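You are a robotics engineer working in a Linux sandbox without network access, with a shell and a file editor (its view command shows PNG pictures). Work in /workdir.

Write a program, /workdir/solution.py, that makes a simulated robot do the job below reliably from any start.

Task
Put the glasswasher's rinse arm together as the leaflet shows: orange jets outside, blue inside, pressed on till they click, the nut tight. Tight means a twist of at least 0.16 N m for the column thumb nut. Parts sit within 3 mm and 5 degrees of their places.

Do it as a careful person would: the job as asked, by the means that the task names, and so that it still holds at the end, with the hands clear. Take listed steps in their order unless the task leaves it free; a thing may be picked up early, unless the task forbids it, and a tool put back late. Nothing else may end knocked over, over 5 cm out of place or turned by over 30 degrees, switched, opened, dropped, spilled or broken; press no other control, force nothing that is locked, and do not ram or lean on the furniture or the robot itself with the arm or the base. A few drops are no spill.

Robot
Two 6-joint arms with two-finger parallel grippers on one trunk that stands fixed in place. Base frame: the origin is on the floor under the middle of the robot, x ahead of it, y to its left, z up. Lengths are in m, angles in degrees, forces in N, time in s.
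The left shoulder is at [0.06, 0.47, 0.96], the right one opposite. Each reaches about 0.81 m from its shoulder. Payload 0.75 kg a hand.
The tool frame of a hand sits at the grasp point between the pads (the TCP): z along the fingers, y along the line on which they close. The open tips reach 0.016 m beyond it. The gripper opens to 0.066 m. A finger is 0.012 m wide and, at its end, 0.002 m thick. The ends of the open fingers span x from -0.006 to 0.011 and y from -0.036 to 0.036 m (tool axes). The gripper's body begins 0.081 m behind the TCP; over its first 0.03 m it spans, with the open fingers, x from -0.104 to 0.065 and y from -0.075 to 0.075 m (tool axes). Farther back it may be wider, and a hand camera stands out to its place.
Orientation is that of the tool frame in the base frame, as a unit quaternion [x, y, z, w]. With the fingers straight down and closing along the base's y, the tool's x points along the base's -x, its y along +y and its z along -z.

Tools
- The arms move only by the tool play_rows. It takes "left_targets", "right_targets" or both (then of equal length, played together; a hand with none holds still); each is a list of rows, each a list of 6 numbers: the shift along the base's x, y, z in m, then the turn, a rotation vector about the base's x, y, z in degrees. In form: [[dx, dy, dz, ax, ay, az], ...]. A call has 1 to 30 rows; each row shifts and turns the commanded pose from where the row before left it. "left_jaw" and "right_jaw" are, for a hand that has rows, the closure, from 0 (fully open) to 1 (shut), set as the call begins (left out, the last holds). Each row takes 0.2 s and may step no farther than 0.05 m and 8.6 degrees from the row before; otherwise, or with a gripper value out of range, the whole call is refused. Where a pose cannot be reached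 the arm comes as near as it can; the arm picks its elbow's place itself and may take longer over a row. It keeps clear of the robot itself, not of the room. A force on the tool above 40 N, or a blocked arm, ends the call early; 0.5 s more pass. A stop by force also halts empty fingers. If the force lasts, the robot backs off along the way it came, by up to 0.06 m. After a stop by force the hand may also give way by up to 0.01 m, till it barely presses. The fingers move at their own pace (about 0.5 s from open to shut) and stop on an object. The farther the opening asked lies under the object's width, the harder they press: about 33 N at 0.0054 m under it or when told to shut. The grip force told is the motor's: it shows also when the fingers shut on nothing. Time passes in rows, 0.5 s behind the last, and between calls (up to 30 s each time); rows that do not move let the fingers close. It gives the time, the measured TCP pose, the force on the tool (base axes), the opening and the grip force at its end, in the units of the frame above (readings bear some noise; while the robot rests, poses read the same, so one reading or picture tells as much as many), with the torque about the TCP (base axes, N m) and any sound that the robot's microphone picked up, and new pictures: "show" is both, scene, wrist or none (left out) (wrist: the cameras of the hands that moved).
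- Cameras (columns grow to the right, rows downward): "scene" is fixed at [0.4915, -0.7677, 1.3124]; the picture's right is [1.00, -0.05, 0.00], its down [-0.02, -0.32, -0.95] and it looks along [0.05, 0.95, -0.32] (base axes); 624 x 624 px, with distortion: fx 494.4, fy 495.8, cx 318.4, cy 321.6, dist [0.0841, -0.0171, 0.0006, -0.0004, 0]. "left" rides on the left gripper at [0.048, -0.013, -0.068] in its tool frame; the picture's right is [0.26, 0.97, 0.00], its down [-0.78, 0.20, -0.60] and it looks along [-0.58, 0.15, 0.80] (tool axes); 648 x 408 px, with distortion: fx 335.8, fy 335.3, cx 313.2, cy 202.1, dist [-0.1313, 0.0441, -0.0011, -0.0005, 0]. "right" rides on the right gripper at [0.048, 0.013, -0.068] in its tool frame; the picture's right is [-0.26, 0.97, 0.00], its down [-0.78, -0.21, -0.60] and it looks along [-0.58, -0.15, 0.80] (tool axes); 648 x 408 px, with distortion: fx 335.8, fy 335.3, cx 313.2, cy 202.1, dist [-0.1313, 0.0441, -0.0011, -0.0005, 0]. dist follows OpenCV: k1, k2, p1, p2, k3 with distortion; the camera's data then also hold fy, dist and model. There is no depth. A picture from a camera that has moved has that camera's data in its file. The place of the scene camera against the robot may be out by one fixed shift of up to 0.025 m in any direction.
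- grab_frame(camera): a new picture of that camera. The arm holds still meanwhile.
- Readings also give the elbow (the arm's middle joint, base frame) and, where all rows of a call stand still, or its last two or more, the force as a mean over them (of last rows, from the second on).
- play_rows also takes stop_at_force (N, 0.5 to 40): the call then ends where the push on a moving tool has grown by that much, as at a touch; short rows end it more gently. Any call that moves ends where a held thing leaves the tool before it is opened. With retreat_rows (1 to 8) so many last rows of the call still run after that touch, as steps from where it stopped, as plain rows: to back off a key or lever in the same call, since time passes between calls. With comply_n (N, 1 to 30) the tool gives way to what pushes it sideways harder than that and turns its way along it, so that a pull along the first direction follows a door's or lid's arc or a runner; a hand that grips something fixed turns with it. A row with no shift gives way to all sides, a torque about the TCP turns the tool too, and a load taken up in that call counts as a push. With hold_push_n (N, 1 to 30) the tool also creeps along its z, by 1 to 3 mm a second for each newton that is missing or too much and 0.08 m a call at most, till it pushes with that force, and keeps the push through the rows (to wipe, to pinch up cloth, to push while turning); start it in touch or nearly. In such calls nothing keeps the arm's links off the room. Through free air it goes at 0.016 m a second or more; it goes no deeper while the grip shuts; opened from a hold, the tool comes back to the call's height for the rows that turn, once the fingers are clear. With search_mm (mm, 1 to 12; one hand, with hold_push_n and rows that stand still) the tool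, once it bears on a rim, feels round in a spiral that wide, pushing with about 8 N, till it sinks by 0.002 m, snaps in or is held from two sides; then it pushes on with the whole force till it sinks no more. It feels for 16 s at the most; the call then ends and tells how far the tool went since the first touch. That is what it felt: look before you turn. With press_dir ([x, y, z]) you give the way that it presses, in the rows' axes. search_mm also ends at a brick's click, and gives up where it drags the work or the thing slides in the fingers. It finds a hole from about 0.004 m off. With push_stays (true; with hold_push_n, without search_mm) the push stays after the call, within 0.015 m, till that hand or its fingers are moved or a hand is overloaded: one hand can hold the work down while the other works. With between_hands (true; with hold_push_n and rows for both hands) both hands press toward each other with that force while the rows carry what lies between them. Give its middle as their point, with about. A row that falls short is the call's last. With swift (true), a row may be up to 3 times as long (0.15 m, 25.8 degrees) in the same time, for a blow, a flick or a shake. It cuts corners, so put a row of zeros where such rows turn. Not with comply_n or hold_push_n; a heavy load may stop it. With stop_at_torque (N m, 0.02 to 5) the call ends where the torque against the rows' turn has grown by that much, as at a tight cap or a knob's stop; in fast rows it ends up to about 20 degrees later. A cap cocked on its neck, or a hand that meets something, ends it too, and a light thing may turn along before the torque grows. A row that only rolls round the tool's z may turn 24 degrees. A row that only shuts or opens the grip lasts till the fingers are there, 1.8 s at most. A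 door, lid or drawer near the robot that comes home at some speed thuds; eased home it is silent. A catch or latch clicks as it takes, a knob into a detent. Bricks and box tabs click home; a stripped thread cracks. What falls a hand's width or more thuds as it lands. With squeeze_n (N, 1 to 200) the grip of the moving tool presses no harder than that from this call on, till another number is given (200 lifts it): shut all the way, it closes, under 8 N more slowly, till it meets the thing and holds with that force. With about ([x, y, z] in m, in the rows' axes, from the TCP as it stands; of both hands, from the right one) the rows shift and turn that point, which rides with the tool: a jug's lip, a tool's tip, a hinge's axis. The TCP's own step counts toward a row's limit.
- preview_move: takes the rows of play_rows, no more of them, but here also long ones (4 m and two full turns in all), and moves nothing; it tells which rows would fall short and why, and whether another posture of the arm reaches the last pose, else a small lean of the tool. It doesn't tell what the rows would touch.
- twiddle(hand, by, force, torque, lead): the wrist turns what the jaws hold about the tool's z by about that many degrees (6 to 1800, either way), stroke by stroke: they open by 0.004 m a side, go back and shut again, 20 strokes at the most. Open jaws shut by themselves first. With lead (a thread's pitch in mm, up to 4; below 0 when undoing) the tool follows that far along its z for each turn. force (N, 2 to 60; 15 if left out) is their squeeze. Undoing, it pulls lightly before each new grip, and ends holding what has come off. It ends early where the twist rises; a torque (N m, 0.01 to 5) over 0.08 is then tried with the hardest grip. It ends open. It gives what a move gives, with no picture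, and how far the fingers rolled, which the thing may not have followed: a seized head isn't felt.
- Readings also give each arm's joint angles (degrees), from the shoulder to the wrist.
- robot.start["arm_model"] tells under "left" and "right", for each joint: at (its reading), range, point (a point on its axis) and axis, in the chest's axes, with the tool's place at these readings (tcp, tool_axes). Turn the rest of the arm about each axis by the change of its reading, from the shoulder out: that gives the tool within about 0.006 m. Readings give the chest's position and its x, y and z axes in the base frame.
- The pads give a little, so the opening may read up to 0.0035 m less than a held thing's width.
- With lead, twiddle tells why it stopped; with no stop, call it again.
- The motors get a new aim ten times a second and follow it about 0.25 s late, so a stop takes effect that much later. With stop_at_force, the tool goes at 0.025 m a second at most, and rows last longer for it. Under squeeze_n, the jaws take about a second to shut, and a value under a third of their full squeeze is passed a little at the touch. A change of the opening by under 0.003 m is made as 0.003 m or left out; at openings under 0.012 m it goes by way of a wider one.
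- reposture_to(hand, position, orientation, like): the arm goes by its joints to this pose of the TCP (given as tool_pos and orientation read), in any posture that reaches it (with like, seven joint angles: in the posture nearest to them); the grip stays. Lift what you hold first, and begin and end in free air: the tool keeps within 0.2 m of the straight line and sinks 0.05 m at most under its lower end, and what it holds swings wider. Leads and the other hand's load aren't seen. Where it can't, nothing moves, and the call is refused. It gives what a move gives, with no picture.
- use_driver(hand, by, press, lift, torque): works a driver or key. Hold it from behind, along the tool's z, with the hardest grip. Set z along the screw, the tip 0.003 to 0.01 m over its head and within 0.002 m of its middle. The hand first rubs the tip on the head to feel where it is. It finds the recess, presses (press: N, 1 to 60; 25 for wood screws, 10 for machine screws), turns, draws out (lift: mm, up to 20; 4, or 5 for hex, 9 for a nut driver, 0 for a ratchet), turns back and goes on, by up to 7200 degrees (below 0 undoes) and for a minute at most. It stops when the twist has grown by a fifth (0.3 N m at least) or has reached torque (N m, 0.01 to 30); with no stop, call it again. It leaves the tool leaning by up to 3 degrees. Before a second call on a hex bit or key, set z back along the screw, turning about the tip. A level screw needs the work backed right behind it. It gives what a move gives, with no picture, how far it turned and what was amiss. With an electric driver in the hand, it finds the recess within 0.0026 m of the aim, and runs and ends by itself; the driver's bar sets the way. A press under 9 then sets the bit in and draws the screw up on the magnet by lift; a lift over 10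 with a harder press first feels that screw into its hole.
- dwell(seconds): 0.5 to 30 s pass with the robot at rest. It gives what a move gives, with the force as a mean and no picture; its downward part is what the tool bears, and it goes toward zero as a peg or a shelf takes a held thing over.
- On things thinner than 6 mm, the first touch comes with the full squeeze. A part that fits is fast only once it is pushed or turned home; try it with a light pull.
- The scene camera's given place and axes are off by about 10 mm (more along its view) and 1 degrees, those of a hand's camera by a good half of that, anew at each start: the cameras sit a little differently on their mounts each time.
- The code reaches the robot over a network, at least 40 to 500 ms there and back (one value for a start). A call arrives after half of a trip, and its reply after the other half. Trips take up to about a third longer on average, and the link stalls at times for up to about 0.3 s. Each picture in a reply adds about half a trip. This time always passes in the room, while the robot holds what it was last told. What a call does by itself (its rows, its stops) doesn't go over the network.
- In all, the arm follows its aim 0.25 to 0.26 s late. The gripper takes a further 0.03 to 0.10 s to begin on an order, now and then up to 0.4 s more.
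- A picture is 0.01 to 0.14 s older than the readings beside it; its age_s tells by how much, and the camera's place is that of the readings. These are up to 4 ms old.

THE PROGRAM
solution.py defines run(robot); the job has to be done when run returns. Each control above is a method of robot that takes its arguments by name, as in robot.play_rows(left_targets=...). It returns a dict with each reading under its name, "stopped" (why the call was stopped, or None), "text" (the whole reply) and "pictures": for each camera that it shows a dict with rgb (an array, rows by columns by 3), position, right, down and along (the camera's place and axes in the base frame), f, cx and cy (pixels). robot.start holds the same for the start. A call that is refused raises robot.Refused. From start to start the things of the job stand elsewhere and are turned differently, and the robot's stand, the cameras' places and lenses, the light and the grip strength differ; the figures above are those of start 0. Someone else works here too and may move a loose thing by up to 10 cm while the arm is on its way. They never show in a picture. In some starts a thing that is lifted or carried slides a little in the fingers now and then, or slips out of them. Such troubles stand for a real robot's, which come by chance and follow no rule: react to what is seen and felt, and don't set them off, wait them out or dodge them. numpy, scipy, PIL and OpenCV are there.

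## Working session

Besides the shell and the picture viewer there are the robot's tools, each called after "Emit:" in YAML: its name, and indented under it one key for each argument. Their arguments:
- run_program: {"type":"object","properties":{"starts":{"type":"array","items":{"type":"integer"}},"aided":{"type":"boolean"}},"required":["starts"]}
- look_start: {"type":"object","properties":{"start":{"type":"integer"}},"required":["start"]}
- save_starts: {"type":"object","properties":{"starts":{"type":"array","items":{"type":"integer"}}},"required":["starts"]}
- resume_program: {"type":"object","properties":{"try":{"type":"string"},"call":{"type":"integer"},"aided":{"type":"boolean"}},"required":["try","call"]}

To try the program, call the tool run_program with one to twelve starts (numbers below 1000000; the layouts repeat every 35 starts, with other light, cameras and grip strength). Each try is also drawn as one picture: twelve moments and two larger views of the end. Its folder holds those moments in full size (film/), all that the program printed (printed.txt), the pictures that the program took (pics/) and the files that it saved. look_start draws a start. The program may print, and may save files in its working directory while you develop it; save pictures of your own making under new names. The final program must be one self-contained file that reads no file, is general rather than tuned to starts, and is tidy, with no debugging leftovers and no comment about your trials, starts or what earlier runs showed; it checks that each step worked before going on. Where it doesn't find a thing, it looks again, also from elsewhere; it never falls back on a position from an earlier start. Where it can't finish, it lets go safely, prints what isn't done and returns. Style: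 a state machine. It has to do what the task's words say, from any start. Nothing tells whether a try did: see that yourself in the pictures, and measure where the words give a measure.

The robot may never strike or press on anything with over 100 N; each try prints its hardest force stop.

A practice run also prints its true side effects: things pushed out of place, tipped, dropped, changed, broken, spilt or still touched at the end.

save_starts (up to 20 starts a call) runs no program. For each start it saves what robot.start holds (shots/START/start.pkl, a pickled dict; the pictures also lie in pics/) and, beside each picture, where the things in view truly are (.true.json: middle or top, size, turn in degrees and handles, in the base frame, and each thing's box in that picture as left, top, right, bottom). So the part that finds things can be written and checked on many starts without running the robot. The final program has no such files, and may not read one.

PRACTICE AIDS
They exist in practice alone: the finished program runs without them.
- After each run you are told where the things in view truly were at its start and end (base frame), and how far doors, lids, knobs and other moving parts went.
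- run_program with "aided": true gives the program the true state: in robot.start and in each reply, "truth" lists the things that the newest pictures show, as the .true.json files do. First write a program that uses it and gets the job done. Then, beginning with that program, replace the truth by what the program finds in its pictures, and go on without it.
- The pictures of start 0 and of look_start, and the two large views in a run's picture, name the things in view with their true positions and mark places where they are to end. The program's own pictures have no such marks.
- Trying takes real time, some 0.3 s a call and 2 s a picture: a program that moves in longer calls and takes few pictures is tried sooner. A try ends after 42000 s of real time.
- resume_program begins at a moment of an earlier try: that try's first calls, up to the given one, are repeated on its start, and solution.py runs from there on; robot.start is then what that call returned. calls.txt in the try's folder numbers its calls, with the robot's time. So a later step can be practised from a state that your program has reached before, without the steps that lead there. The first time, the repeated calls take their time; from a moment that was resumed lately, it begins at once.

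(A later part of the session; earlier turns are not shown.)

Emit:
run_program:
  starts: [375,411,456,461,463,468,469,474,475,476,485,486]
  aided: true

```text
start 375: the program ran to its end; ended at 933 s after 512 calls; force stops 1, the hardest at 40 N; side effects: none; picture: runs/027_start375/film.png
truly, at the start (base frame, m): rinse column middle [0.429, 0.033, 0.96], turned -85.0 degrees; rinse arm middle [0.593, 0.078, 0.925], turned -94.0 degrees; thrust collar middle [0.579, -0.182, 0.917], turned -106.0 degrees; rinse jet middle [0.474, -0.138, 0.92], turned 162.0 degrees; rinse jet middle [0.499, 0.185, 0.92], turned 172.0 degrees; rinse jet middle [0.368, -0.122, 0.92], turned 135.0 degrees; rinse jet middle [0.467, 0.287, 0.92], turned 114.0 degrees; column thumb nut middle [0.412, -0.172, 0.919], turned -50.0 degrees; rinse parts board middle [0.48, 0.072, 0.909], turned -88.0 degrees
truly, at the end (base frame, m): rinse column middle [0.404, 0.092, 0.96], turned -87.0 degrees; rinse arm middle [0.405, 0.092, 0.973], turned 17.0 degrees; rinse jet middle [0.285, 0.056, 0.988], turned -118.0 degrees; rinse jet middle [0.342, 0.073, 0.988], turned -178.0 degrees; rinse jet middle [0.467, 0.111, 0.988], turned 124.0 degrees; rinse jet middle [0.524, 0.128, 0.988], turned 68.0 degrees; column thumb nut middle [0.404, 0.092, 1.004], turned 152.0 degrees; teal t-shirt middle [0.398, 0.534, 0.932], its own corners (two of the hem, then the upper outer ends) [[0.319, 0.53, 0.901], [0.391, 0.539, 0.901], [0.447, 0.436, 0.901], [0.343, 0.611, 0.901]], the middle of its top edge [0.482, 0.512, 0.905], 20% lying open; folded teal t-shirt middle [0.385, 0.816, 0.952], turned -90.0 degrees; folded teal t-shirt middle [0.392, 0.81, 0.931],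 turned -89.0 degrees; folded teal t-shirt middle [0.395, 0.815, 0.91], turned -91.0 degrees
truly, parts that move: grinder crank turns from 0 (shut) to 360 (open) degrees: -0 at the start, -0 to -0 on the way, -0 at the end; print key slides from 0 (shut) to 3 (open) mm: -0 at the start, -0 to -0 on the way, -0 at the end; label printer cover turns from 0 (shut) to 95 (open) degrees: -0 at the start, -0 to -0 on the way, -0 at the end
Setback: the fingers missed the blue jet.
Setback: a jet has not clicked.
Setback: the left hand's move ended early (stopped in row 3 (left hand): the force on the tool passed its limit at 40 N (the readings are from after the stop); the commanded pose is now the measured one).
The rinse arm is put together.

start 411: the program ran to its end; ended at 553 s after 308 calls; force stops 10, the hardest at 40 N; side effects: rinse arm is still touched; picture: runs/027_start411/film.png
truly, at the start (base frame, m): rinse column middle [0.462, 0.186, 0.96], turned -120.0 degrees; bearing ring middle [0.565, 0.391, 0.918], turned -163.0 degrees; rinse arm middle [0.592, 0.187, 0.925], turned -90.0 degrees; thrust collar middle [0.602, 0.001, 0.917], turned 100.0 degrees; rinse jet middle [0.468, -0.14, 0.908], turned 76.0 degrees; rinse jet middle [0.473, -0.079, 0.92], turned 162.0 degrees; rinse jet middle [0.407, 0.419, 0.92], turned -112.0 degrees; column thumb nut middle [0.571, -0.118, 0.914], turned 178.0 degrees; teal t-shirt middle [0.448, 0.634, 0.932], its own corners (two of the hem, then the upper outer ends) [[0.369, 0.629, 0.901], [0.441, 0.639, 0.901], [0.498, 0.536, 0.901], [0.393, 0.711, 0.901]], the middle of its top edge [0.532, 0.612, 0.905], 20% lying open; folded teal t-shirt middle [0.436, 0.916, 0.952],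 turned -90.0 degrees; folded teal t-shirt middle [0.442, 0.91, 0.931], turned -89.0 degrees; folded teal t-shirt middle [0.445, 0.914, 0.91], turned -91.0 degrees; rinse parts board middle [0.514, 0.186, 0.909], turned -90.0 degrees; bench brush middle [0.6, 0.57, 0.907], turned -82.0 degrees; cupping bowl middle [0.63, 0.76, 0.931], turned -90.0 degrees
truly, at the end (base frame, m): rinse column middle [0.456, 0.176, 0.96], turned -120.0 degrees; bearing ring middle [0.456, 0.176, 0.954], turned 179.0 degrees; rinse arm middle [0.456, 0.176, 0.975], turned -134.0 degrees; thrust collar middle [0.602, 0.001, 0.917], turned 100.0 degrees; rinse jet middle [0.544, 0.266, 0.986], turned 176.0 degrees; rinse jet middle [0.411, 0.13, 0.991], turned -164.0 degrees; rinse jet middle [0.502, 0.223, 0.987], turned 31.0 degrees; column thumb nut middle [0.571, -0.118, 0.914], turned 178.0 degrees; rinse parts board middle [0.514, 0.186, 0.909], turned -90.0 degrees; teal t-shirt middle [0.448, 0.634, 0.932], its own corners (two of the hem, then the upper outer ends) [[0.369, 0.629, 0.901], [0.441, 0.639, 0.901], [0.498, 0.536, 0.901], [0.393, 0.711, 0.901]], the middle of its top edge [0.532, 0.612, 0.905], 20% lying open; roasted bean jar middle [0.76, 0.25, 0.95], turned -90.0 degrees; bench brush middle [0.6, 0.57, 0.907], turned -82.0 degrees; cup of grounds middle [0.72, 0.38, 0.933], turned -90.0 degrees
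truly, parts that move: print key slides from 0 (shut) to 3 (open) mm: -0 at the start, -0 to -0 on the way, -0 at the end; grinder crank turns from 0 (shut) to 360 (open) degrees: -0 at the start, -0 to -0 on the way, -0 at the end
Setback: a jet has not clicked.
Setback: the right hand's move ended early (stopped in row 3 (left hand): the force on the tool passed its limit at 40 N (the readings are from after the stop); the commanded pose is now the measured one).
Setback: a jet has not clicked.
Setback: the right hand's move ended early (stopped in row 3 (right hand): the force on the tool passed its limit at 40 N (the readings are from after the stop); the commanded pose is now the measured one).
Setback: the right hand's move ended early (stopped in row 4 (right hand): the force on the tool passed its limit at 40 N (the readings are from after the stop); the commanded pose is now the measured one).
Setback: the right hand's move ended early (stopped in row 4 (right hand): the force on the tool passed its limit at 40 N (the readings are from after the stop); the commanded pose is now the measured one).
Setback: the right hand's move ended early (stopped in row 4 (right hand): the force on the tool passed its limit at 40 N (the readings are from after the stop); the commanded pose is now the measured one).
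Setback: the right hand's move ended early (stopped in row 3 (right hand): the force on the tool passed its limit at 40 N (the readings are from after the stop); the commanded pose is now the measured one).
Setback: the right hand's move ended early (stopped in row 4 (right hand): the force on the tool passed its limit at 40 N (the readings are from after the stop); the commanded pose is now the measured one).
Setback: the right hand's move ended early (stopped in row 3 (right hand): the force on the tool passed its limit at 40 N (the readings are from after the stop); the commanded pose is now the measured one).
Setback: the right hand's move ended early (stopped in row 3 (right hand): the force on the tool passed its limit at 40 N (the readings are from after the stop); the commanded pose is now the measured one).
While clearing off: the right hand's move ended early (stopped in row 3 (right hand): the force on the tool passed its limit at 40 N (the readings are from after the stop); the commanded pose is now the measured one).
Not done: blue jet, blue jet, red collar, thumb nut, a jet was not heard to click.

start 456: the program ran to its end; ended at 693 s after 388 calls; force stops 0; side effects: none; picture: runs/027_start456/film.png
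truly, at the start (base frame, m): rinse column middle [0.349, 0.091, 0.96], turned -132.0 degrees; bearing ring middle [0.603, 0.207, 0.915], turned -1.0 degrees; rinse arm middle [0.548, 0.09, 0.925], turned -90.0 degrees; thrust collar middle [0.4, -0.035, 0.917], turned -90.0 degrees; rinse jet middle [0.534, -0.151, 0.92], turned 108.0 degrees; rinse jet middle [0.472, 0.225, 0.92], turned 120.0 degrees; rinse jet middle [0.402, -0.102, 0.92], turned 151.0 degrees; rinse jet middle [0.491, 0.084, 0.92], turned -111.0 degrees; column thumb nut middle [0.451, -0.058, 0.919], turned -96.0 degrees; rinse parts board middle [0.47, 0.09, 0.909], turned -90.0 degrees
truly, at the end (base frame, m): rinse column middle [0.402, 0.089, 0.96], turned -136.0 degrees; bearing ring middle [0.403, 0.089, 0.954], turned 56.0 degrees; rinse arm middle [0.403, 0.089, 0.973], turned -46.0 degrees; thrust collar middle [0.403, 0.089, 0.991], turned -60.0 degrees; rinse jet middle [0.49, -0.001, 0.988], turned -64.0 degrees; rinse jet middle [0.358, 0.135, 0.988], turned 45.0 degrees; rinse jet middle [0.448, 0.042, 0.988], turned -149.0 degrees; rinse jet middle [0.316, 0.179, 0.988], turned -149.0 degrees; column thumb nut middle [0.402, 0.089, 1.004], turned 46.0 degrees; teal t-shirt middle [0.398, 0.534, 0.932], its own corners (two of the hem, then the upper outer ends) [[0.319, 0.529, 0.901], [0.391, 0.539, 0.901], [0.448, 0.436, 0.901], [0.343, 0.611, 0.901]], the middle of its top edge [0.482, 0.512, 0.905], 20% lying open; bench brush middle [0.55, 0.47, 0.907], turned -82.0 degrees; cupping bowl middle [0.58, 0.66, 0.931], turned -90.0 degrees; folded teal t-shirt middle [0.386, 0.816, 0.952], turned -90.0 degrees; folded teal t-shirt middle [0.392, 0.81, 0.931], turned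 -89.0 degrees; folded teal t-shirt middle [0.395, 0.814, 0.91], turned -91.0 degrees
truly, parts that move: grinder crank turns from 0 (shut) to 360 (open) degrees: -0 at the start, -0 to -0 on the way, -0 at the end; print key slides from 0 (shut) to 3 (open) mm: -0 at the start, -0 to -0 on the way, -0 at the end; label printer cover turns from 0 (shut) to 95 (open) degrees: -0 at the start, -0 to -0 on the way, -0 at the end
The rinse arm is put together.

start 461: the program ran to its end; ended at 787 s after 415 calls; force stops 1, the hardest at 42 N; side effects: none; picture: runs/027_start461/film.png
truly, at the start (base frame, m): rinse column middle [0.349, 0.135, 0.96], turned -114.0 degrees; bearing ring middle [0.361, 0.015, 0.918], turned 97.0 degrees; rinse arm middle [0.592, 0.133, 0.925], turned 93.0 degrees; thrust collar middle [0.536, -0.132, 0.917], turned 26.0 degrees; rinse jet middle [0.494, -0.083, 0.92], turned -144.0 degrees; rinse jet middle [0.464, 0.305, 0.92], turned 109.0 degrees; rinse jet middle [0.478, -0.001, 0.92], turned 149.0 degrees; rinse jet middle [0.436, 0.344, 0.92], turned 96.0 degrees; column thumb nut middle [0.399, -0.165, 0.91], turned -59.0 degrees; rinse parts board middle [0.47, 0.14, 0.909], turned -90.0 degrees
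truly, at the end (base frame, m): rinse column middle [0.398, 0.129, 0.96], turned -114.0 degrees; rinse arm middle [0.398, 0.13, 0.973], turned 163.0 degrees; rinse jet middle [0.278, 0.167, 0.988], turned -153.0 degrees; rinse jet middle [0.335, 0.149, 0.988], turned 55.0 degrees; rinse jet middle [0.46, 0.111, 0.988], turned -121.0 degrees; rinse jet middle [0.517, 0.093, 0.988], turned 73.0 degrees; column thumb nut middle [0.398, 0.129, 1.004], turned 115.0 degrees; teal t-shirt middle [0.398, 0.584, 0.932], its own corners (two of the hem, then the upper outer ends) [[0.319, 0.579, 0.901], [0.391, 0.589, 0.901], [0.448, 0.486, 0.901], [0.343, 0.661, 0.901]], the middle of its top edge [0.482, 0.562, 0.905], 20% lying open; bench brush middle [0.55, 0.52, 0.907], turned -82.0 degrees
truly, parts that move: grinder crank turns from 0 (shut) to 360 (open) degrees: -0 at the start, -0 to -0 on the way, -0 at the end; print key slides from 0 (shut) to 3 (open) mm: -0 at the start, -0 to -0 on the way, -0 at the end; label printer cover turns from 0 (shut) to 95 (open) degrees: -0 at the start, -0 to -0 on the way, -0 at the end
Setback: the rinse arm caught on the stud.
Setback: the right hand's move ended early (stopped in row 3 (left hand): the force on the tool passed its limit at 42 N (the readings are from after the stop); the commanded pose is now the measured one).
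The rinse arm is put together.

start 463: the program ran to its end; ended at 669 s after 368 calls; force stops 0; side effects: none; picture: runs/027_start463/film.png
truly, at the start (base frame, m): rinse column middle [0.363, 0.046, 0.96], turned -35.0 degrees; bearing ring middle [0.35, -0.086, 0.918], turned 49.0 degrees; rinse arm middle [0.608, -0.118, 0.924], turned -130.0 degrees; thrust collar middle [0.585, 0.041, 0.917], turned 88.0 degrees; rinse jet middle [0.456, -0.11, 0.92], turned -122.0 degrees; rinse jet middle [0.445, 0.226, 0.92], turned 158.0 degrees; rinse jet middle [0.359, -0.269, 0.908], turned 71.0 degrees; rinse jet middle [0.445, 0.283, 0.92], turned 128.0 degrees; column thumb nut middle [0.405, -0.222, 0.919], turned 93.0 degrees; teal t-shirt middle [0.398, 0.484, 0.932], its own corners (two of the hem, then the upper outer ends) [[0.319, 0.48, 0.901], [0.391, 0.489, 0.901], [0.447, 0.386, 0.901], [0.343, 0.561, 0.901]], the middle of its top edge [0.482, 0.462, 0.905], 20% lying open; bench brush middle [0.55, 0.42, 0.907], turned -82.0 degrees; rinse parts board middle [0.47, 0.04, 0.909], turned -90.0 degrees; folded teal t-shirt middle [0.385, 0.766, 0.952], turned -90.0 degrees; folded teal t-shirt middle [0.392, 0.76, 0.931], turned -89.0 degrees; cupping bowl middle [0.58, 0.61, 0.931], turned -90.0 degrees; folded teal t-shirt middle [0.395, 0.765, 0.91], turned -91.0 degrees
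truly, at the end (base frame, m): rinse column middle [0.399, 0.071, 0.96], turned -35.0 degrees; rinse arm middle [0.399, 0.072, 0.973], turned -138.0 degrees; rinse jet middle [0.307, -0.012, 0.988], turned -49.0 degrees; rinse jet middle [0.351, 0.028, 0.988], turned 116.0 degrees; rinse jet middle [0.447, 0.116, 0.988], turned 164.0 degrees; rinse jet middle [0.491, 0.156, 0.988], turned 142.0 degrees; column thumb nut middle [0.399, 0.071, 1.004], turned 81.0 degrees; teal t-shirt middle [0.398, 0.484, 0.932], its own corners (two of the hem, then the upper outer ends) [[0.319, 0.48, 0.901], [0.391, 0.489, 0.901], [0.447, 0.386, 0.901], [0.343, 0.561, 0.901]], the middle of its top edge [0.482, 0.462, 0.905], 20% lying open; bench brush middle [0.55, 0.42, 0.907], turned -82.0 degrees; folded teal t-shirt middle [0.385, 0.766, 0.952], turned -90.0 degrees; folded teal t-shirt middle [0.392, 0.76, 0.931], turned -89.0 degrees; cupping bowl middle [0.58, 0.61, 0.931], turned -90.0 degrees; folded teal t-shirt middle [0.395, 0.765, 0.91], turned -91.0 degrees; cupping bowl middle [0.58, 0.715, 0.931], turned -90.0 degrees
truly, parts that move: grinder crank turns from 0 (shut) to 360 (open) degrees: -0 at the start, -0 to -0 on the way, -0 at the end; print key slides from 0 (shut) to 3 (open) mm: -0 at the start, -0 to -0 on the way, -0 at the end
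The rinse arm is put together.

start 468: the program ran to its end; ended at 440 s after 253 calls; force stops 9, the hardest at 40 N; side effects: rinse jet4 is still touched; picture: runs/027_start468/film.png
truly, at the start (base frame, m): rinse column middle [0.395, 0.085, 0.96], turned 57.0 degrees; bearing ring middle [0.356, 0.325, 0.918], turned 124.0 degrees; rinse arm middle [0.568, 0.112, 0.925], turned -99.0 degrees; thrust collar middle [0.542, -0.168, 0.917], turned -82.0 degrees; rinse jet middle [0.498, -0.105, 0.92], turned 164.0 degrees; rinse jet middle [0.446, 0.2, 0.92], turned -176.0 degrees; rinse jet middle [0.356, -0.058, 0.92], turned -175.0 degrees; rinse jet middle [0.458, 0.282, 0.92], turned -166.0 degrees; column thumb nut middle [0.348, -0.131, 0.919], turned -124.0 degrees; rinse parts board middle [0.47, 0.09, 0.909], turned -90.0 degrees
truly, at the end (base frame, m): rinse column middle [0.398, 0.086, 0.96], turned 58.0 degrees; rinse arm middle [0.398, 0.086, 0.974], turned -37.0 degrees; thrust collar middle [0.542, -0.168, 0.917], turned -82.0 degrees; rinse jet middle [0.298, 0.161, 0.987], turned -159.0 degrees; rinse jet middle [0.345, 0.125, 0.987], turned 9.0 degrees; rinse jet middle [0.449, 0.046, 0.99], turned 72.0 degrees; rinse jet middle [0.497, 0.01, 0.992], turned 134.0 degrees; column thumb nut middle [0.348, -0.131, 0.919], turned -124.0 degrees; rinse parts board middle [0.47, 0.09, 0.909], turned -90.0 degrees; teal t-shirt middle [0.398, 0.534, 0.932], its own corners (two of the hem, then the upper outer ends) [[0.319, 0.529, 0.901], [0.391, 0.539, 0.901], [0.448, 0.436, 0.901], [0.343, 0.611, 0.901]], the middle of its top edge [0.482, 0.512, 0.905], 20% lying open; roasted bean jar middle [0.71,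 0.15, 0.95], turned -90.0 degrees; cup of grounds middle [0.67, 0.28, 0.933], turned -90.0 degrees; bench brush middle [0.55, 0.47, 0.907], turned -82.0 degrees; rinse arm leaflet middle [0.885, -0.022, 1.033], turned -85.0 degrees; folded teal t-shirt middle [0.386, 0.816, 0.952], turned -90.0 degrees; cupping bowl middle [0.58, 0.66, 0.931], turned -90.0 degrees
truly, parts that move: grinder crank turns from 0 (shut) to 360 (open) degrees: -0 at the start, -0 to -0 on the way, -0 at the end; print key slides from 0 (shut) to 3 (open) mm: -0 at the start, -0 to -0 on the way, -0 at the end; label printer cover turns from 0 (shut) to 95 (open) degrees: -0 at the start, -0 to -0 on the way, -0 at the end
Setback: the right hand's move ended early (stopped in row 3 (right hand): the force on the tool passed its limit at 40 N (the readings are from after the stop); the commanded pose is now the measured one).
Setback: a jet has not clicked.
Setback: the right hand's move ended early (stopped in row 4 (right hand): the force on the tool passed its limit at 40 N (the readings are from after the stop); the commanded pose is now the measured one).
Setback: the right hand's move ended early (stopped in row 4 (right hand): the force on the tool passed its limit at 40 N (the readings are from after the stop); the commanded pose is now the measured one).
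Setback: the right hand's move ended early (stopped in row 4 (right hand): the force on the tool passed its limit at 40 N (the readings are from after the stop); the commanded pose is now the measured one).
Setback: the right hand's move ended early (stopped in row 4 (right hand): the force on the tool passed its limit at 40 N (the readings are from after the stop); the commanded pose is now the measured one).
Setback: the right hand's move ended early (stopped in row 4 (right hand): the force on the tool passed its limit at 40 N (the readings are from after the stop); the commanded pose is now the measured one).
Setback: the right hand's move ended early (stopped in row 4 (right hand): the force on the tool passed its limit at 40 N (the readings are from after the stop); the commanded pose is now the measured one).
Setback: the right hand's move ended early (stopped in row 4 (right hand): the force on the tool passed its limit at 40 N (the readings are from after the stop); the commanded pose is now the measured one).
While clearing off: the right hand's move ended early (stopped in row 3 (right hand): the force on the tool passed its limit at 40 N (the readings are from after the stop); the commanded pose is now the measured one).
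Not done: orange jet, orange jet, red collar, thumb nut, a jet was not heard to click.

start 469: the program ran to its end; ended at 1081 s after 514 calls; force stops 2, the hardest at 40 N; side effects: none; picture: runs/027_start469/film.png
truly, at the start (base frame, m): rinse column middle [0.372, 0.18, 0.96], turned 76.0 degrees; bearing ring middle [0.601, 0.291, 0.918], turned 29.0 degrees; rinse arm middle [0.588, -0.004, 0.925], turned -102.0 degrees; thrust collar middle [0.571, 0.178, 0.917], turned 8.0 degrees; rinse jet middle [0.444, -0.141, 0.908], turned -12.0 degrees; rinse jet middle [0.486, 0.263, 0.92], turned 7.0 degrees; rinse jet middle [0.419, -0.084, 0.92], turned -164.0 degrees; rinse jet middle [0.544, 0.394, 0.92], turned 75.0 degrees; column thumb nut middle [0.493, 0.028, 0.919], turned -52.0 degrees; rinse parts board middle [0.488, 0.181, 0.909], turned -89.0 degrees
truly, at the end (base frame, m): rinse column middle [0.425, 0.179, 0.96], turned 78.0 degrees; rinse arm middle [0.425, 0.18, 0.973], turned -99.0 degrees; thrust collar middle [0.425, 0.18, 0.991], turned -14.0 degrees; rinse jet middle [0.404, 0.056, 0.988], turned -157.0 degrees; rinse jet middle [0.435, 0.244, 0.988], turned -132.0 degrees; rinse jet middle [0.414, 0.116, 0.988], turned -136.0 degrees; rinse jet middle [0.445, 0.303, 0.988], turned -147.0 degrees; column thumb nut middle [0.425, 0.179, 1.004], turned 78.0 degrees; teal t-shirt middle [0.398, 0.634, 0.932], its own corners (two of the hem, then the upper outer ends) [[0.319, 0.629, 0.901], [0.391, 0.639, 0.901], [0.448, 0.536, 0.901], [0.343, 0.711, 0.901]], the middle of its top edge [0.482, 0.612, 0.905], 20% lying open; bench brush middle [0.55, 0.57, 0.907], turned -82.0 degrees; rinse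 parts board middle [0.489, 0.181, 0.909], turned -89.0 degrees; cup of grounds middle [0.67, 0.38, 0.933], turned -90.0 degrees; sample pouch middle [0.62, -0.63, 0.906]
truly, parts that move: print key slides from 0 (shut) to 3 (open) mm: -0 at the start, -0 to -0 on the way, -0 at the end; grinder crank turns from 0 (shut) to 360 (open) degrees: -0 at the start, -0 to -0 on the way, -0 at the end; label printer cover turns from 0 (shut) to 95 (open) degrees: -0 at the start, -0 to -0 on the way, -0 at the end
Setback: the right hand's move ended early (stopped in row 3 (right hand): the force on the tool passed its limit at 40 N (the readings are from after the stop); the commanded pose is now the measured one).
Setback: the right hand's move ended early (stopped in row 3 (left hand): the force on the tool passed its limit at 40 N (the readings are from after the stop); the commanded pose is now the measured one).
Setback: the red collar is not where it was.
The rinse arm is put together.

start 474: the program ran to its end; ended at 825 s after 376 calls; force stops 0; side effects: none; picture: runs/027_start474/film.png
truly, at the start (base frame, m): rinse column middle [0.408, 0.143, 0.96], turned 123.0 degrees; bearing ring middle [0.473, 0.365, 0.918], turned -63.0 degrees; rinse arm middle [0.579, 0.138, 0.925], turned -100.0 degrees; thrust collar middle [0.4, 0.015, 0.917], turned -90.0 degrees; rinse jet middle [0.515, -0.181, 0.91], turned -100.0 degrees; rinse jet middle [0.409, 0.315, 0.92], turned -175.0 degrees; rinse jet middle [0.483, 0.0, 0.92], turned -168.0 degrees; rinse jet middle [0.43, 0.4, 0.92], turned -16.0 degrees; column thumb nut middle [0.349, -0.067, 0.919], turned 110.0 degrees; rinse parts board middle [0.47, 0.14, 0.909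], turned -90.0 degrees; roasted bean jar middle [0.71, 0.2, 0.95], turned -90.0 degrees; cup of grounds middle [0.67, 0.33, 0.933], turned -90.0 degrees
truly, at the end (base frame, m): rinse column middle [0.409, 0.142, 0.96], turned 123.0 degrees; bearing ring middle [0.409, 0.142, 0.954], turned -48.0 degrees; rinse arm middle [0.408, 0.142, 0.973], turned -136.0 degrees; thrust collar middle [0.408, 0.143, 0.991], turned -62.0 degrees; rinse jet middle [0.318, 0.056, 0.988], turned -19.0 degrees; rinse jet middle [0.361, 0.097, 0.988], turned -168.0 degrees; rinse jet middle [0.455, 0.187, 0.988], turned 105.0 degrees; rinse jet middle [0.499, 0.228, 0.988], turned 178.0 degrees; column thumb nut middle [0.409, 0.142, 1.004], turned -128.0 degrees; teal t-shirt middle [0.398, 0.584, 0.932], its own corners (two of the hem, then the upper outer ends) [[0.319, 0.58, 0.901], [0.391, 0.589, 0.901], [0.447, 0.486, 0.901], [0.343, 0.661, 0.901]], the middle of its top edge [0.482, 0.562, 0.905], 20% lying open; bench brush middle [0.55, 0.52, 0.907], turned -82.0 degrees; cupping bowl middle [0.58, 0.71, 0.931], turned -90.0 degrees
truly, parts that move: grinder crank turns from 0 (shut) to 360 (open) degrees: -0 at the start, -0 to -0 on the way, -0 at the end; print key slides from 0 (shut) to 3 (open) mm: -0 at the start, -0 to -0 on the way, -0 at the end; label printer cover turns from 0 (shut) to 95 (open) degrees: -0 at the start, -0 to -0 on the way, -0 at the end
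Setback: the blue jet is not where it was.
The rinse arm is put together.

start 475: the program ran to its end; ended at 933 s after 434 calls; force stops 0; side effects: none; picture: runs/027_start475/film.png
truly, at the start (base frame, m): rinse column middle [0.422, 0.038, 0.96], turned -90.0 degrees; bearing ring middle [0.523, 0.261, 0.918], turned -158.0 degrees; rinse arm middle [0.585, 0.19, 0.925], turned -92.0 degrees; thrust collar middle [0.411, -0.068, 0.917], turned -41.0 degrees; rinse jet middle [0.476, -0.111, 0.92], turned 174.0 degrees; rinse jet middle [0.407, -0.143, 0.92], turned -67.0 degrees; column thumb nut middle [0.373, -0.23, 0.919], turned 85.0 degrees; folded teal t-shirt middle [0.385, 0.766, 0.952], turned -90.0 degrees; folded teal t-shirt middle [0.392, 0.76, 0.931], turned -89.0 degrees; teal t-shirt middle [0.398, 0.484, 0.932], its own corners (two of the hem, then the upper outer ends) [[0.319, 0.48, 0.901], [0.391, 0.489, 0.901], [0.447, 0.386, 0.901], [0.343, 0.561, 0.901]], the middle of its top edge [0.482, 0.462, 0.905], 20% lying open; folded teal t-shirt middle [0.395, 0.765, 0.91], turned -91.0 degrees; rinse parts board middle [0.462, 0.038, 0.909], turned -90.0 degrees; cupping bowl middle [0.58, 0.61, 0.931], turned -90.0 degrees; cupping bowl middle [0.58, 0.715, 0.931], turned -90.0 degrees; bench brush middle [0.55, 0.42, 0.907], turned -82.0 degrees
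truly, at the end (base frame, m): rinse column middle [0.395, 0.079, 0.96], turned -93.0 degrees; rinse arm middle [0.395, 0.079, 0.973], turned -104.0 degrees; thrust collar middle [0.395, 0.079, 0.991], turned -71.0 degrees; rinse jet middle [0.411, 0.142, 0.988], turned 105.0 degrees; rinse jet middle [0.379, 0.016, 0.988], turned -118.0 degrees; rinse jet middle [0.426, 0.2, 0.988], turned 138.0 degrees; column thumb nut middle [0.395, 0.079, 1.004], turned -74.0 degrees; teal t-shirt middle [0.398, 0.484, 0.932], its own corners (two of the hem, then the upper outer ends) [[0.319, 0.48, 0.901], [0.391, 0.489, 0.901], [0.447, 0.386, 0.901], [0.343, 0.561, 0.901]], the middle of its top edge [0.482, 0.462, 0.905], 20% lying open; bench brush middle [0.55, 0.42, 0.907], turned -82.0 degrees; folded teal t-shirt middle [0.385, 0.766, 0.952], turned -90.0 degrees; folded teal t-shirt middle [0.392, 0.76, 0.931], turned -89.0 degrees; cupping bowl middle [0.58, 0.61, 0.931], turned -90.0 degrees; folded teal t-shirt middle [0.395, 0.765, 0.91], turned -91.0 degrees; cupping bowl middle [0.58, 0.715, 0.931], turned -90.0 degrees
truly, parts that move: grinder crank turns from 0 (shut) to 360 (open) degrees: -0 at the start, -0 to -0 on the way, -0 at the end; print key slides from 0 (shut) to 3 (open) mm: -0 at the start, -0 to -0 on the way, -0 at the end
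Setback: the blue jet is not where it was.
The rinse arm is put together.

start 476: the program ran to its end; ended at 985 s after 523 calls; force stops 0; side effects: none; picture: runs/027_start476/film.png
truly, at the start (base frame, m): rinse column middle [0.345, 0.198, 0.96], turned 83.0 degrees; bearing ring middle [0.485, 0.068, 0.918], turned -162.0 degrees; rinse arm middle [0.548, 0.19, 0.925], turned -90.0 degrees; thrust collar middle [0.496, 0.169, 0.917], turned 31.0 degrees; rinse jet middle [0.453, -0.15, 0.908], turned 20.0 degrees; rinse jet middle [0.436, 0.349, 0.92], turned -178.0 degrees; rinse jet middle [0.393, -0.138, 0.908], turned 90.0 degrees; rinse jet middle [0.325, 0.456, 0.91], turned 149.0 degrees; column thumb nut middle [0.411, -0.004, 0.919], turned -37.0 degrees; rinse parts board middle [0.47, 0.19, 0.909], turned -90.0 degrees; roasted bean jar middle [0.71, 0.25, 0.95], turned -90.0 degrees
truly, at the end (base frame, m): rinse column middle [0.403, 0.193, 0.96], turned 82.0 degrees; bearing ring middle [0.403, 0.194, 0.954], turned -136.0 degrees; rinse arm middle [0.403, 0.194, 0.973], turned -122.0 degrees; thrust collar middle [0.403, 0.194, 0.991], turned -2.0 degrees; rinse jet middle [0.47, 0.299, 0.988], turned 48.0 degrees; rinse jet middle [0.368, 0.139, 0.988], turned -153.0 degrees; rinse jet middle [0.438, 0.248, 0.988], turned -177.0 degrees; rinse jet middle [0.336, 0.088, 0.988], turned -83.0 degrees; column thumb nut middle [0.403, 0.193, 1.004], turned 8.0 degrees; teal t-shirt middle [0.398, 0.634, 0.932], its own corners (two of the hem, then the upper outer ends) [[0.319, 0.629, 0.901], [0.391, 0.639, 0.901], [0.448, 0.536, 0.901], [0.343, 0.711, 0.901]], the middle of its top edge [0.482, 0.612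, 0.905], 20% lying open; bench brush middle [0.55, 0.57, 0.907], turned -82.0 degrees; rinse parts board middle [0.472, 0.19, 0.909], turned -90.0 degrees; cup of grounds middle [0.67, 0.38, 0.933], turned -90.0 degrees
truly, parts that move: print key slides from 0 (shut) to 3 (open) mm: -0 at the start, -0 to -0 on the way, -0 at the end; grinder crank turns from 0 (shut) to 360 (open) degrees: -0 at the start, -0 to -0 on the way, -0 at the end
Setback: a jet has not clicked.
The rinse arm is put together.

start 485: the program ran to its end; ended at 938 s after 475 calls; force stops 2, the hardest at 40 N; side effects: none; picture: runs/027_start485/film.png
truly, at the start (base frame, m): rinse column middle [0.415, 0.117, 0.96], turned -64.0 degrees; bearing ring middle [0.4, 0.265, 0.918], turned -90.0 degrees; rinse arm middle [0.548, 0.14, 0.925], turned -90.0 degrees; thrust collar middle [0.606, 0.023, 0.912], turned -103.0 degrees; rinse jet middle [0.52, -0.097, 0.92], turned 141.0 degrees; rinse jet middle [0.485, 0.298, 0.92], turned 133.0 degrees; rinse jet middle [0.392, -0.148, 0.92], turned -123.0 degrees; rinse jet middle [0.366, 0.358, 0.92], turned -69.0 degrees; column thumb nut middle [0.453, -0.178, 0.907], turned -21.0 degrees; rinse parts board middle [0.47, 0.14, 0.909], turned -90.0 degrees
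truly, at the end (base frame, m): rinse column middle [0.414, 0.117, 0.96], turned -65.0 degrees; rinse arm middle [0.415, 0.118, 0.973], turned -164.0 degrees; rinse jet middle [0.295, 0.083, 0.988], turned -173.0 degrees; rinse jet middle [0.477, 0.136, 0.988], turned 60.0 degrees; rinse jet middle [0.352, 0.1, 0.988], turned 123.0 degrees; rinse jet middle [0.535, 0.153, 0.988], turned 61.0 degrees; column thumb nut middle [0.414, 0.117, 1.004], turned 36.0 degrees; teal t-shirt middle [0.398, 0.584, 0.932], its own corners (two of the hem, then the upper outer ends) [[0.319, 0.58, 0.901], [0.391, 0.589, 0.901], [0.447, 0.486, 0.901], [0.343, 0.661, 0.901]], the middle of its top edge [0.482, 0.562, 0.905], 20% lying open; bench brush middle [0.55, 0.52, 0.907], turned -82.0 degrees; cupping bowl middle [0.58, 0.71, 0.931], turned -90.0 degrees; rinse parts board middle [0.47, 0.14, 0.909], turned -90.0 degrees
truly, parts that move: grinder crank turns from 0 (shut) to 360 (open) degrees: -0 at the start, -0 to -0 on the way, -0 at the end; print key slides from 0 (shut) to 3 (open) mm: -0 at the start, -0 to -0 on the way, -0 at the end
Setback: the right hand's move ended early (stopped in row 3 (left hand): the force on the tool passed its limit at 40 N (the readings are from after the stop); the commanded pose is now the measured one).
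Setback: the right hand's move ended early (stopped in row 3 (right hand): the force on the tool passed its limit at 40 N (the readings are from after the stop); the commanded pose is now the measured one).
The rinse arm is put together.

start 486: the program ran to its end; ended at 719 s after 421 calls; force stops 0; side effects: none; picture: runs/027_start486/film.png
truly, at the start (base frame, m): rinse column middle [0.38, 0.15, 0.96], turned 180.0 degrees; bearing ring middle [0.337, 0.352, 0.915], turned 52.0 degrees; rinse arm middle [0.548, 0.14, 0.925], turned -90.0 degrees; thrust collar middle [0.608, 0.082, 0.911], turned -61.0 degrees; rinse jet middle [0.449, -0.195, 0.908], turned 64.0 degrees; rinse jet middle [0.483, 0.296, 0.92], turned -154.0 degrees; rinse jet middle [0.505, -0.169, 0.908], turned -36.0 degrees; rinse jet middle [0.591, 0.256, 0.92], turned -96.0 degrees; column thumb nut middle [0.518, -0.109, 0.919], turned -122.0 degrees; teal t-shirt middle [0.398, 0.584, 0.932], its own corners (two of the hem, then the upper outer ends) [[0.319, 0.579, 0.901], [0.391, 0.589, 0.901], [0.448, 0.486, 0.901], [0.343, 0.661, 0.901]], the middle of its top edge [0.482, 0.562, 0.905], 20% lying open; folded teal t-shirt middle [0.386, 0.866, 0.952], turned -90.0 degrees; folded teal t-shirt middle [0.392, 0.86, 0.931], turned -89.0 degrees; folded teal t-shirt middle [0.395, 0.864, 0.91], turned -91.0 degrees; cupping bowl middle [0.58, 0.71, 0.931], turned -90.0 degrees; rinse parts board middle [0.47, 0.14, 0.909], turned -90.0 degrees; bench brush middle [0.55, 0.52, 0.907], turned -82.0 degrees
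truly, at the end (base frame, m): rinse column middle [0.408, 0.15, 0.96], turned 179.0 degrees; rinse arm middle [0.408, 0.15, 0.973], turned -75.0 degrees; thrust collar middle [0.408, 0.15, 0.991], turned 9.0 degrees; rinse jet middle [0.375, 0.271, 0.988], turned 71.0 degrees; rinse jet middle [0.391, 0.213, 0.988], turned -147.0 degrees; rinse jet middle [0.425, 0.087, 0.988], turned -153.0 degrees; rinse jet middle [0.441, 0.03, 0.988], turned -124.0 degrees; column thumb nut middle [0.408, 0.15, 1.004], turned -1.0 degrees; teal t-shirt middle [0.398, 0.584, 0.932], its own corners (two of the hem, then the upper outer ends) [[0.319, 0.579, 0.901], [0.391, 0.589, 0.901], [0.448, 0.486, 0.901], [0.343, 0.661, 0.901]], the middle of its top edge [0.482, 0.562, 0.905], 20% lying open; bench brush middle [0.55, 0.52, 0.907], turned -82.0 degrees; cupping bowl middle [0.58, 0.71, 0.931], turned -90.0 degrees
truly, parts that move: grinder crank turns from 0 (shut) to 360 (open) degrees: -0 at the start, -0 to -0 on the way, -0 at the end; print key slides from 0 (shut) to 3 (open) mm: -0 at the start, -0 to -0 on the way, -0 at the end
The rinse arm is put together.
```

```bash
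cd /workdir && wc -l src/* && ls runs | tail -14
```

```text
    16 src/00_head.py
   155 src/10_geometry.py
   123 src/20_camera.py
   200 src/30_hand.py
   182 src/40_calibration.py
   237 src/50_shapes.py
   191 src/60_finding.py
   421 src/70_planning.py
   152 src/75_scene.py
   171 src/80_moving.py
   150 src/85_seeing.py
   619 src/90_job.py
  2617 total
026_start420
026_start421
027_start375
027_start411
027_start456
027_start461
027_start463
027_start468
027_start469
027_start474
027_start475
027_start476
027_start485
027_start486
```

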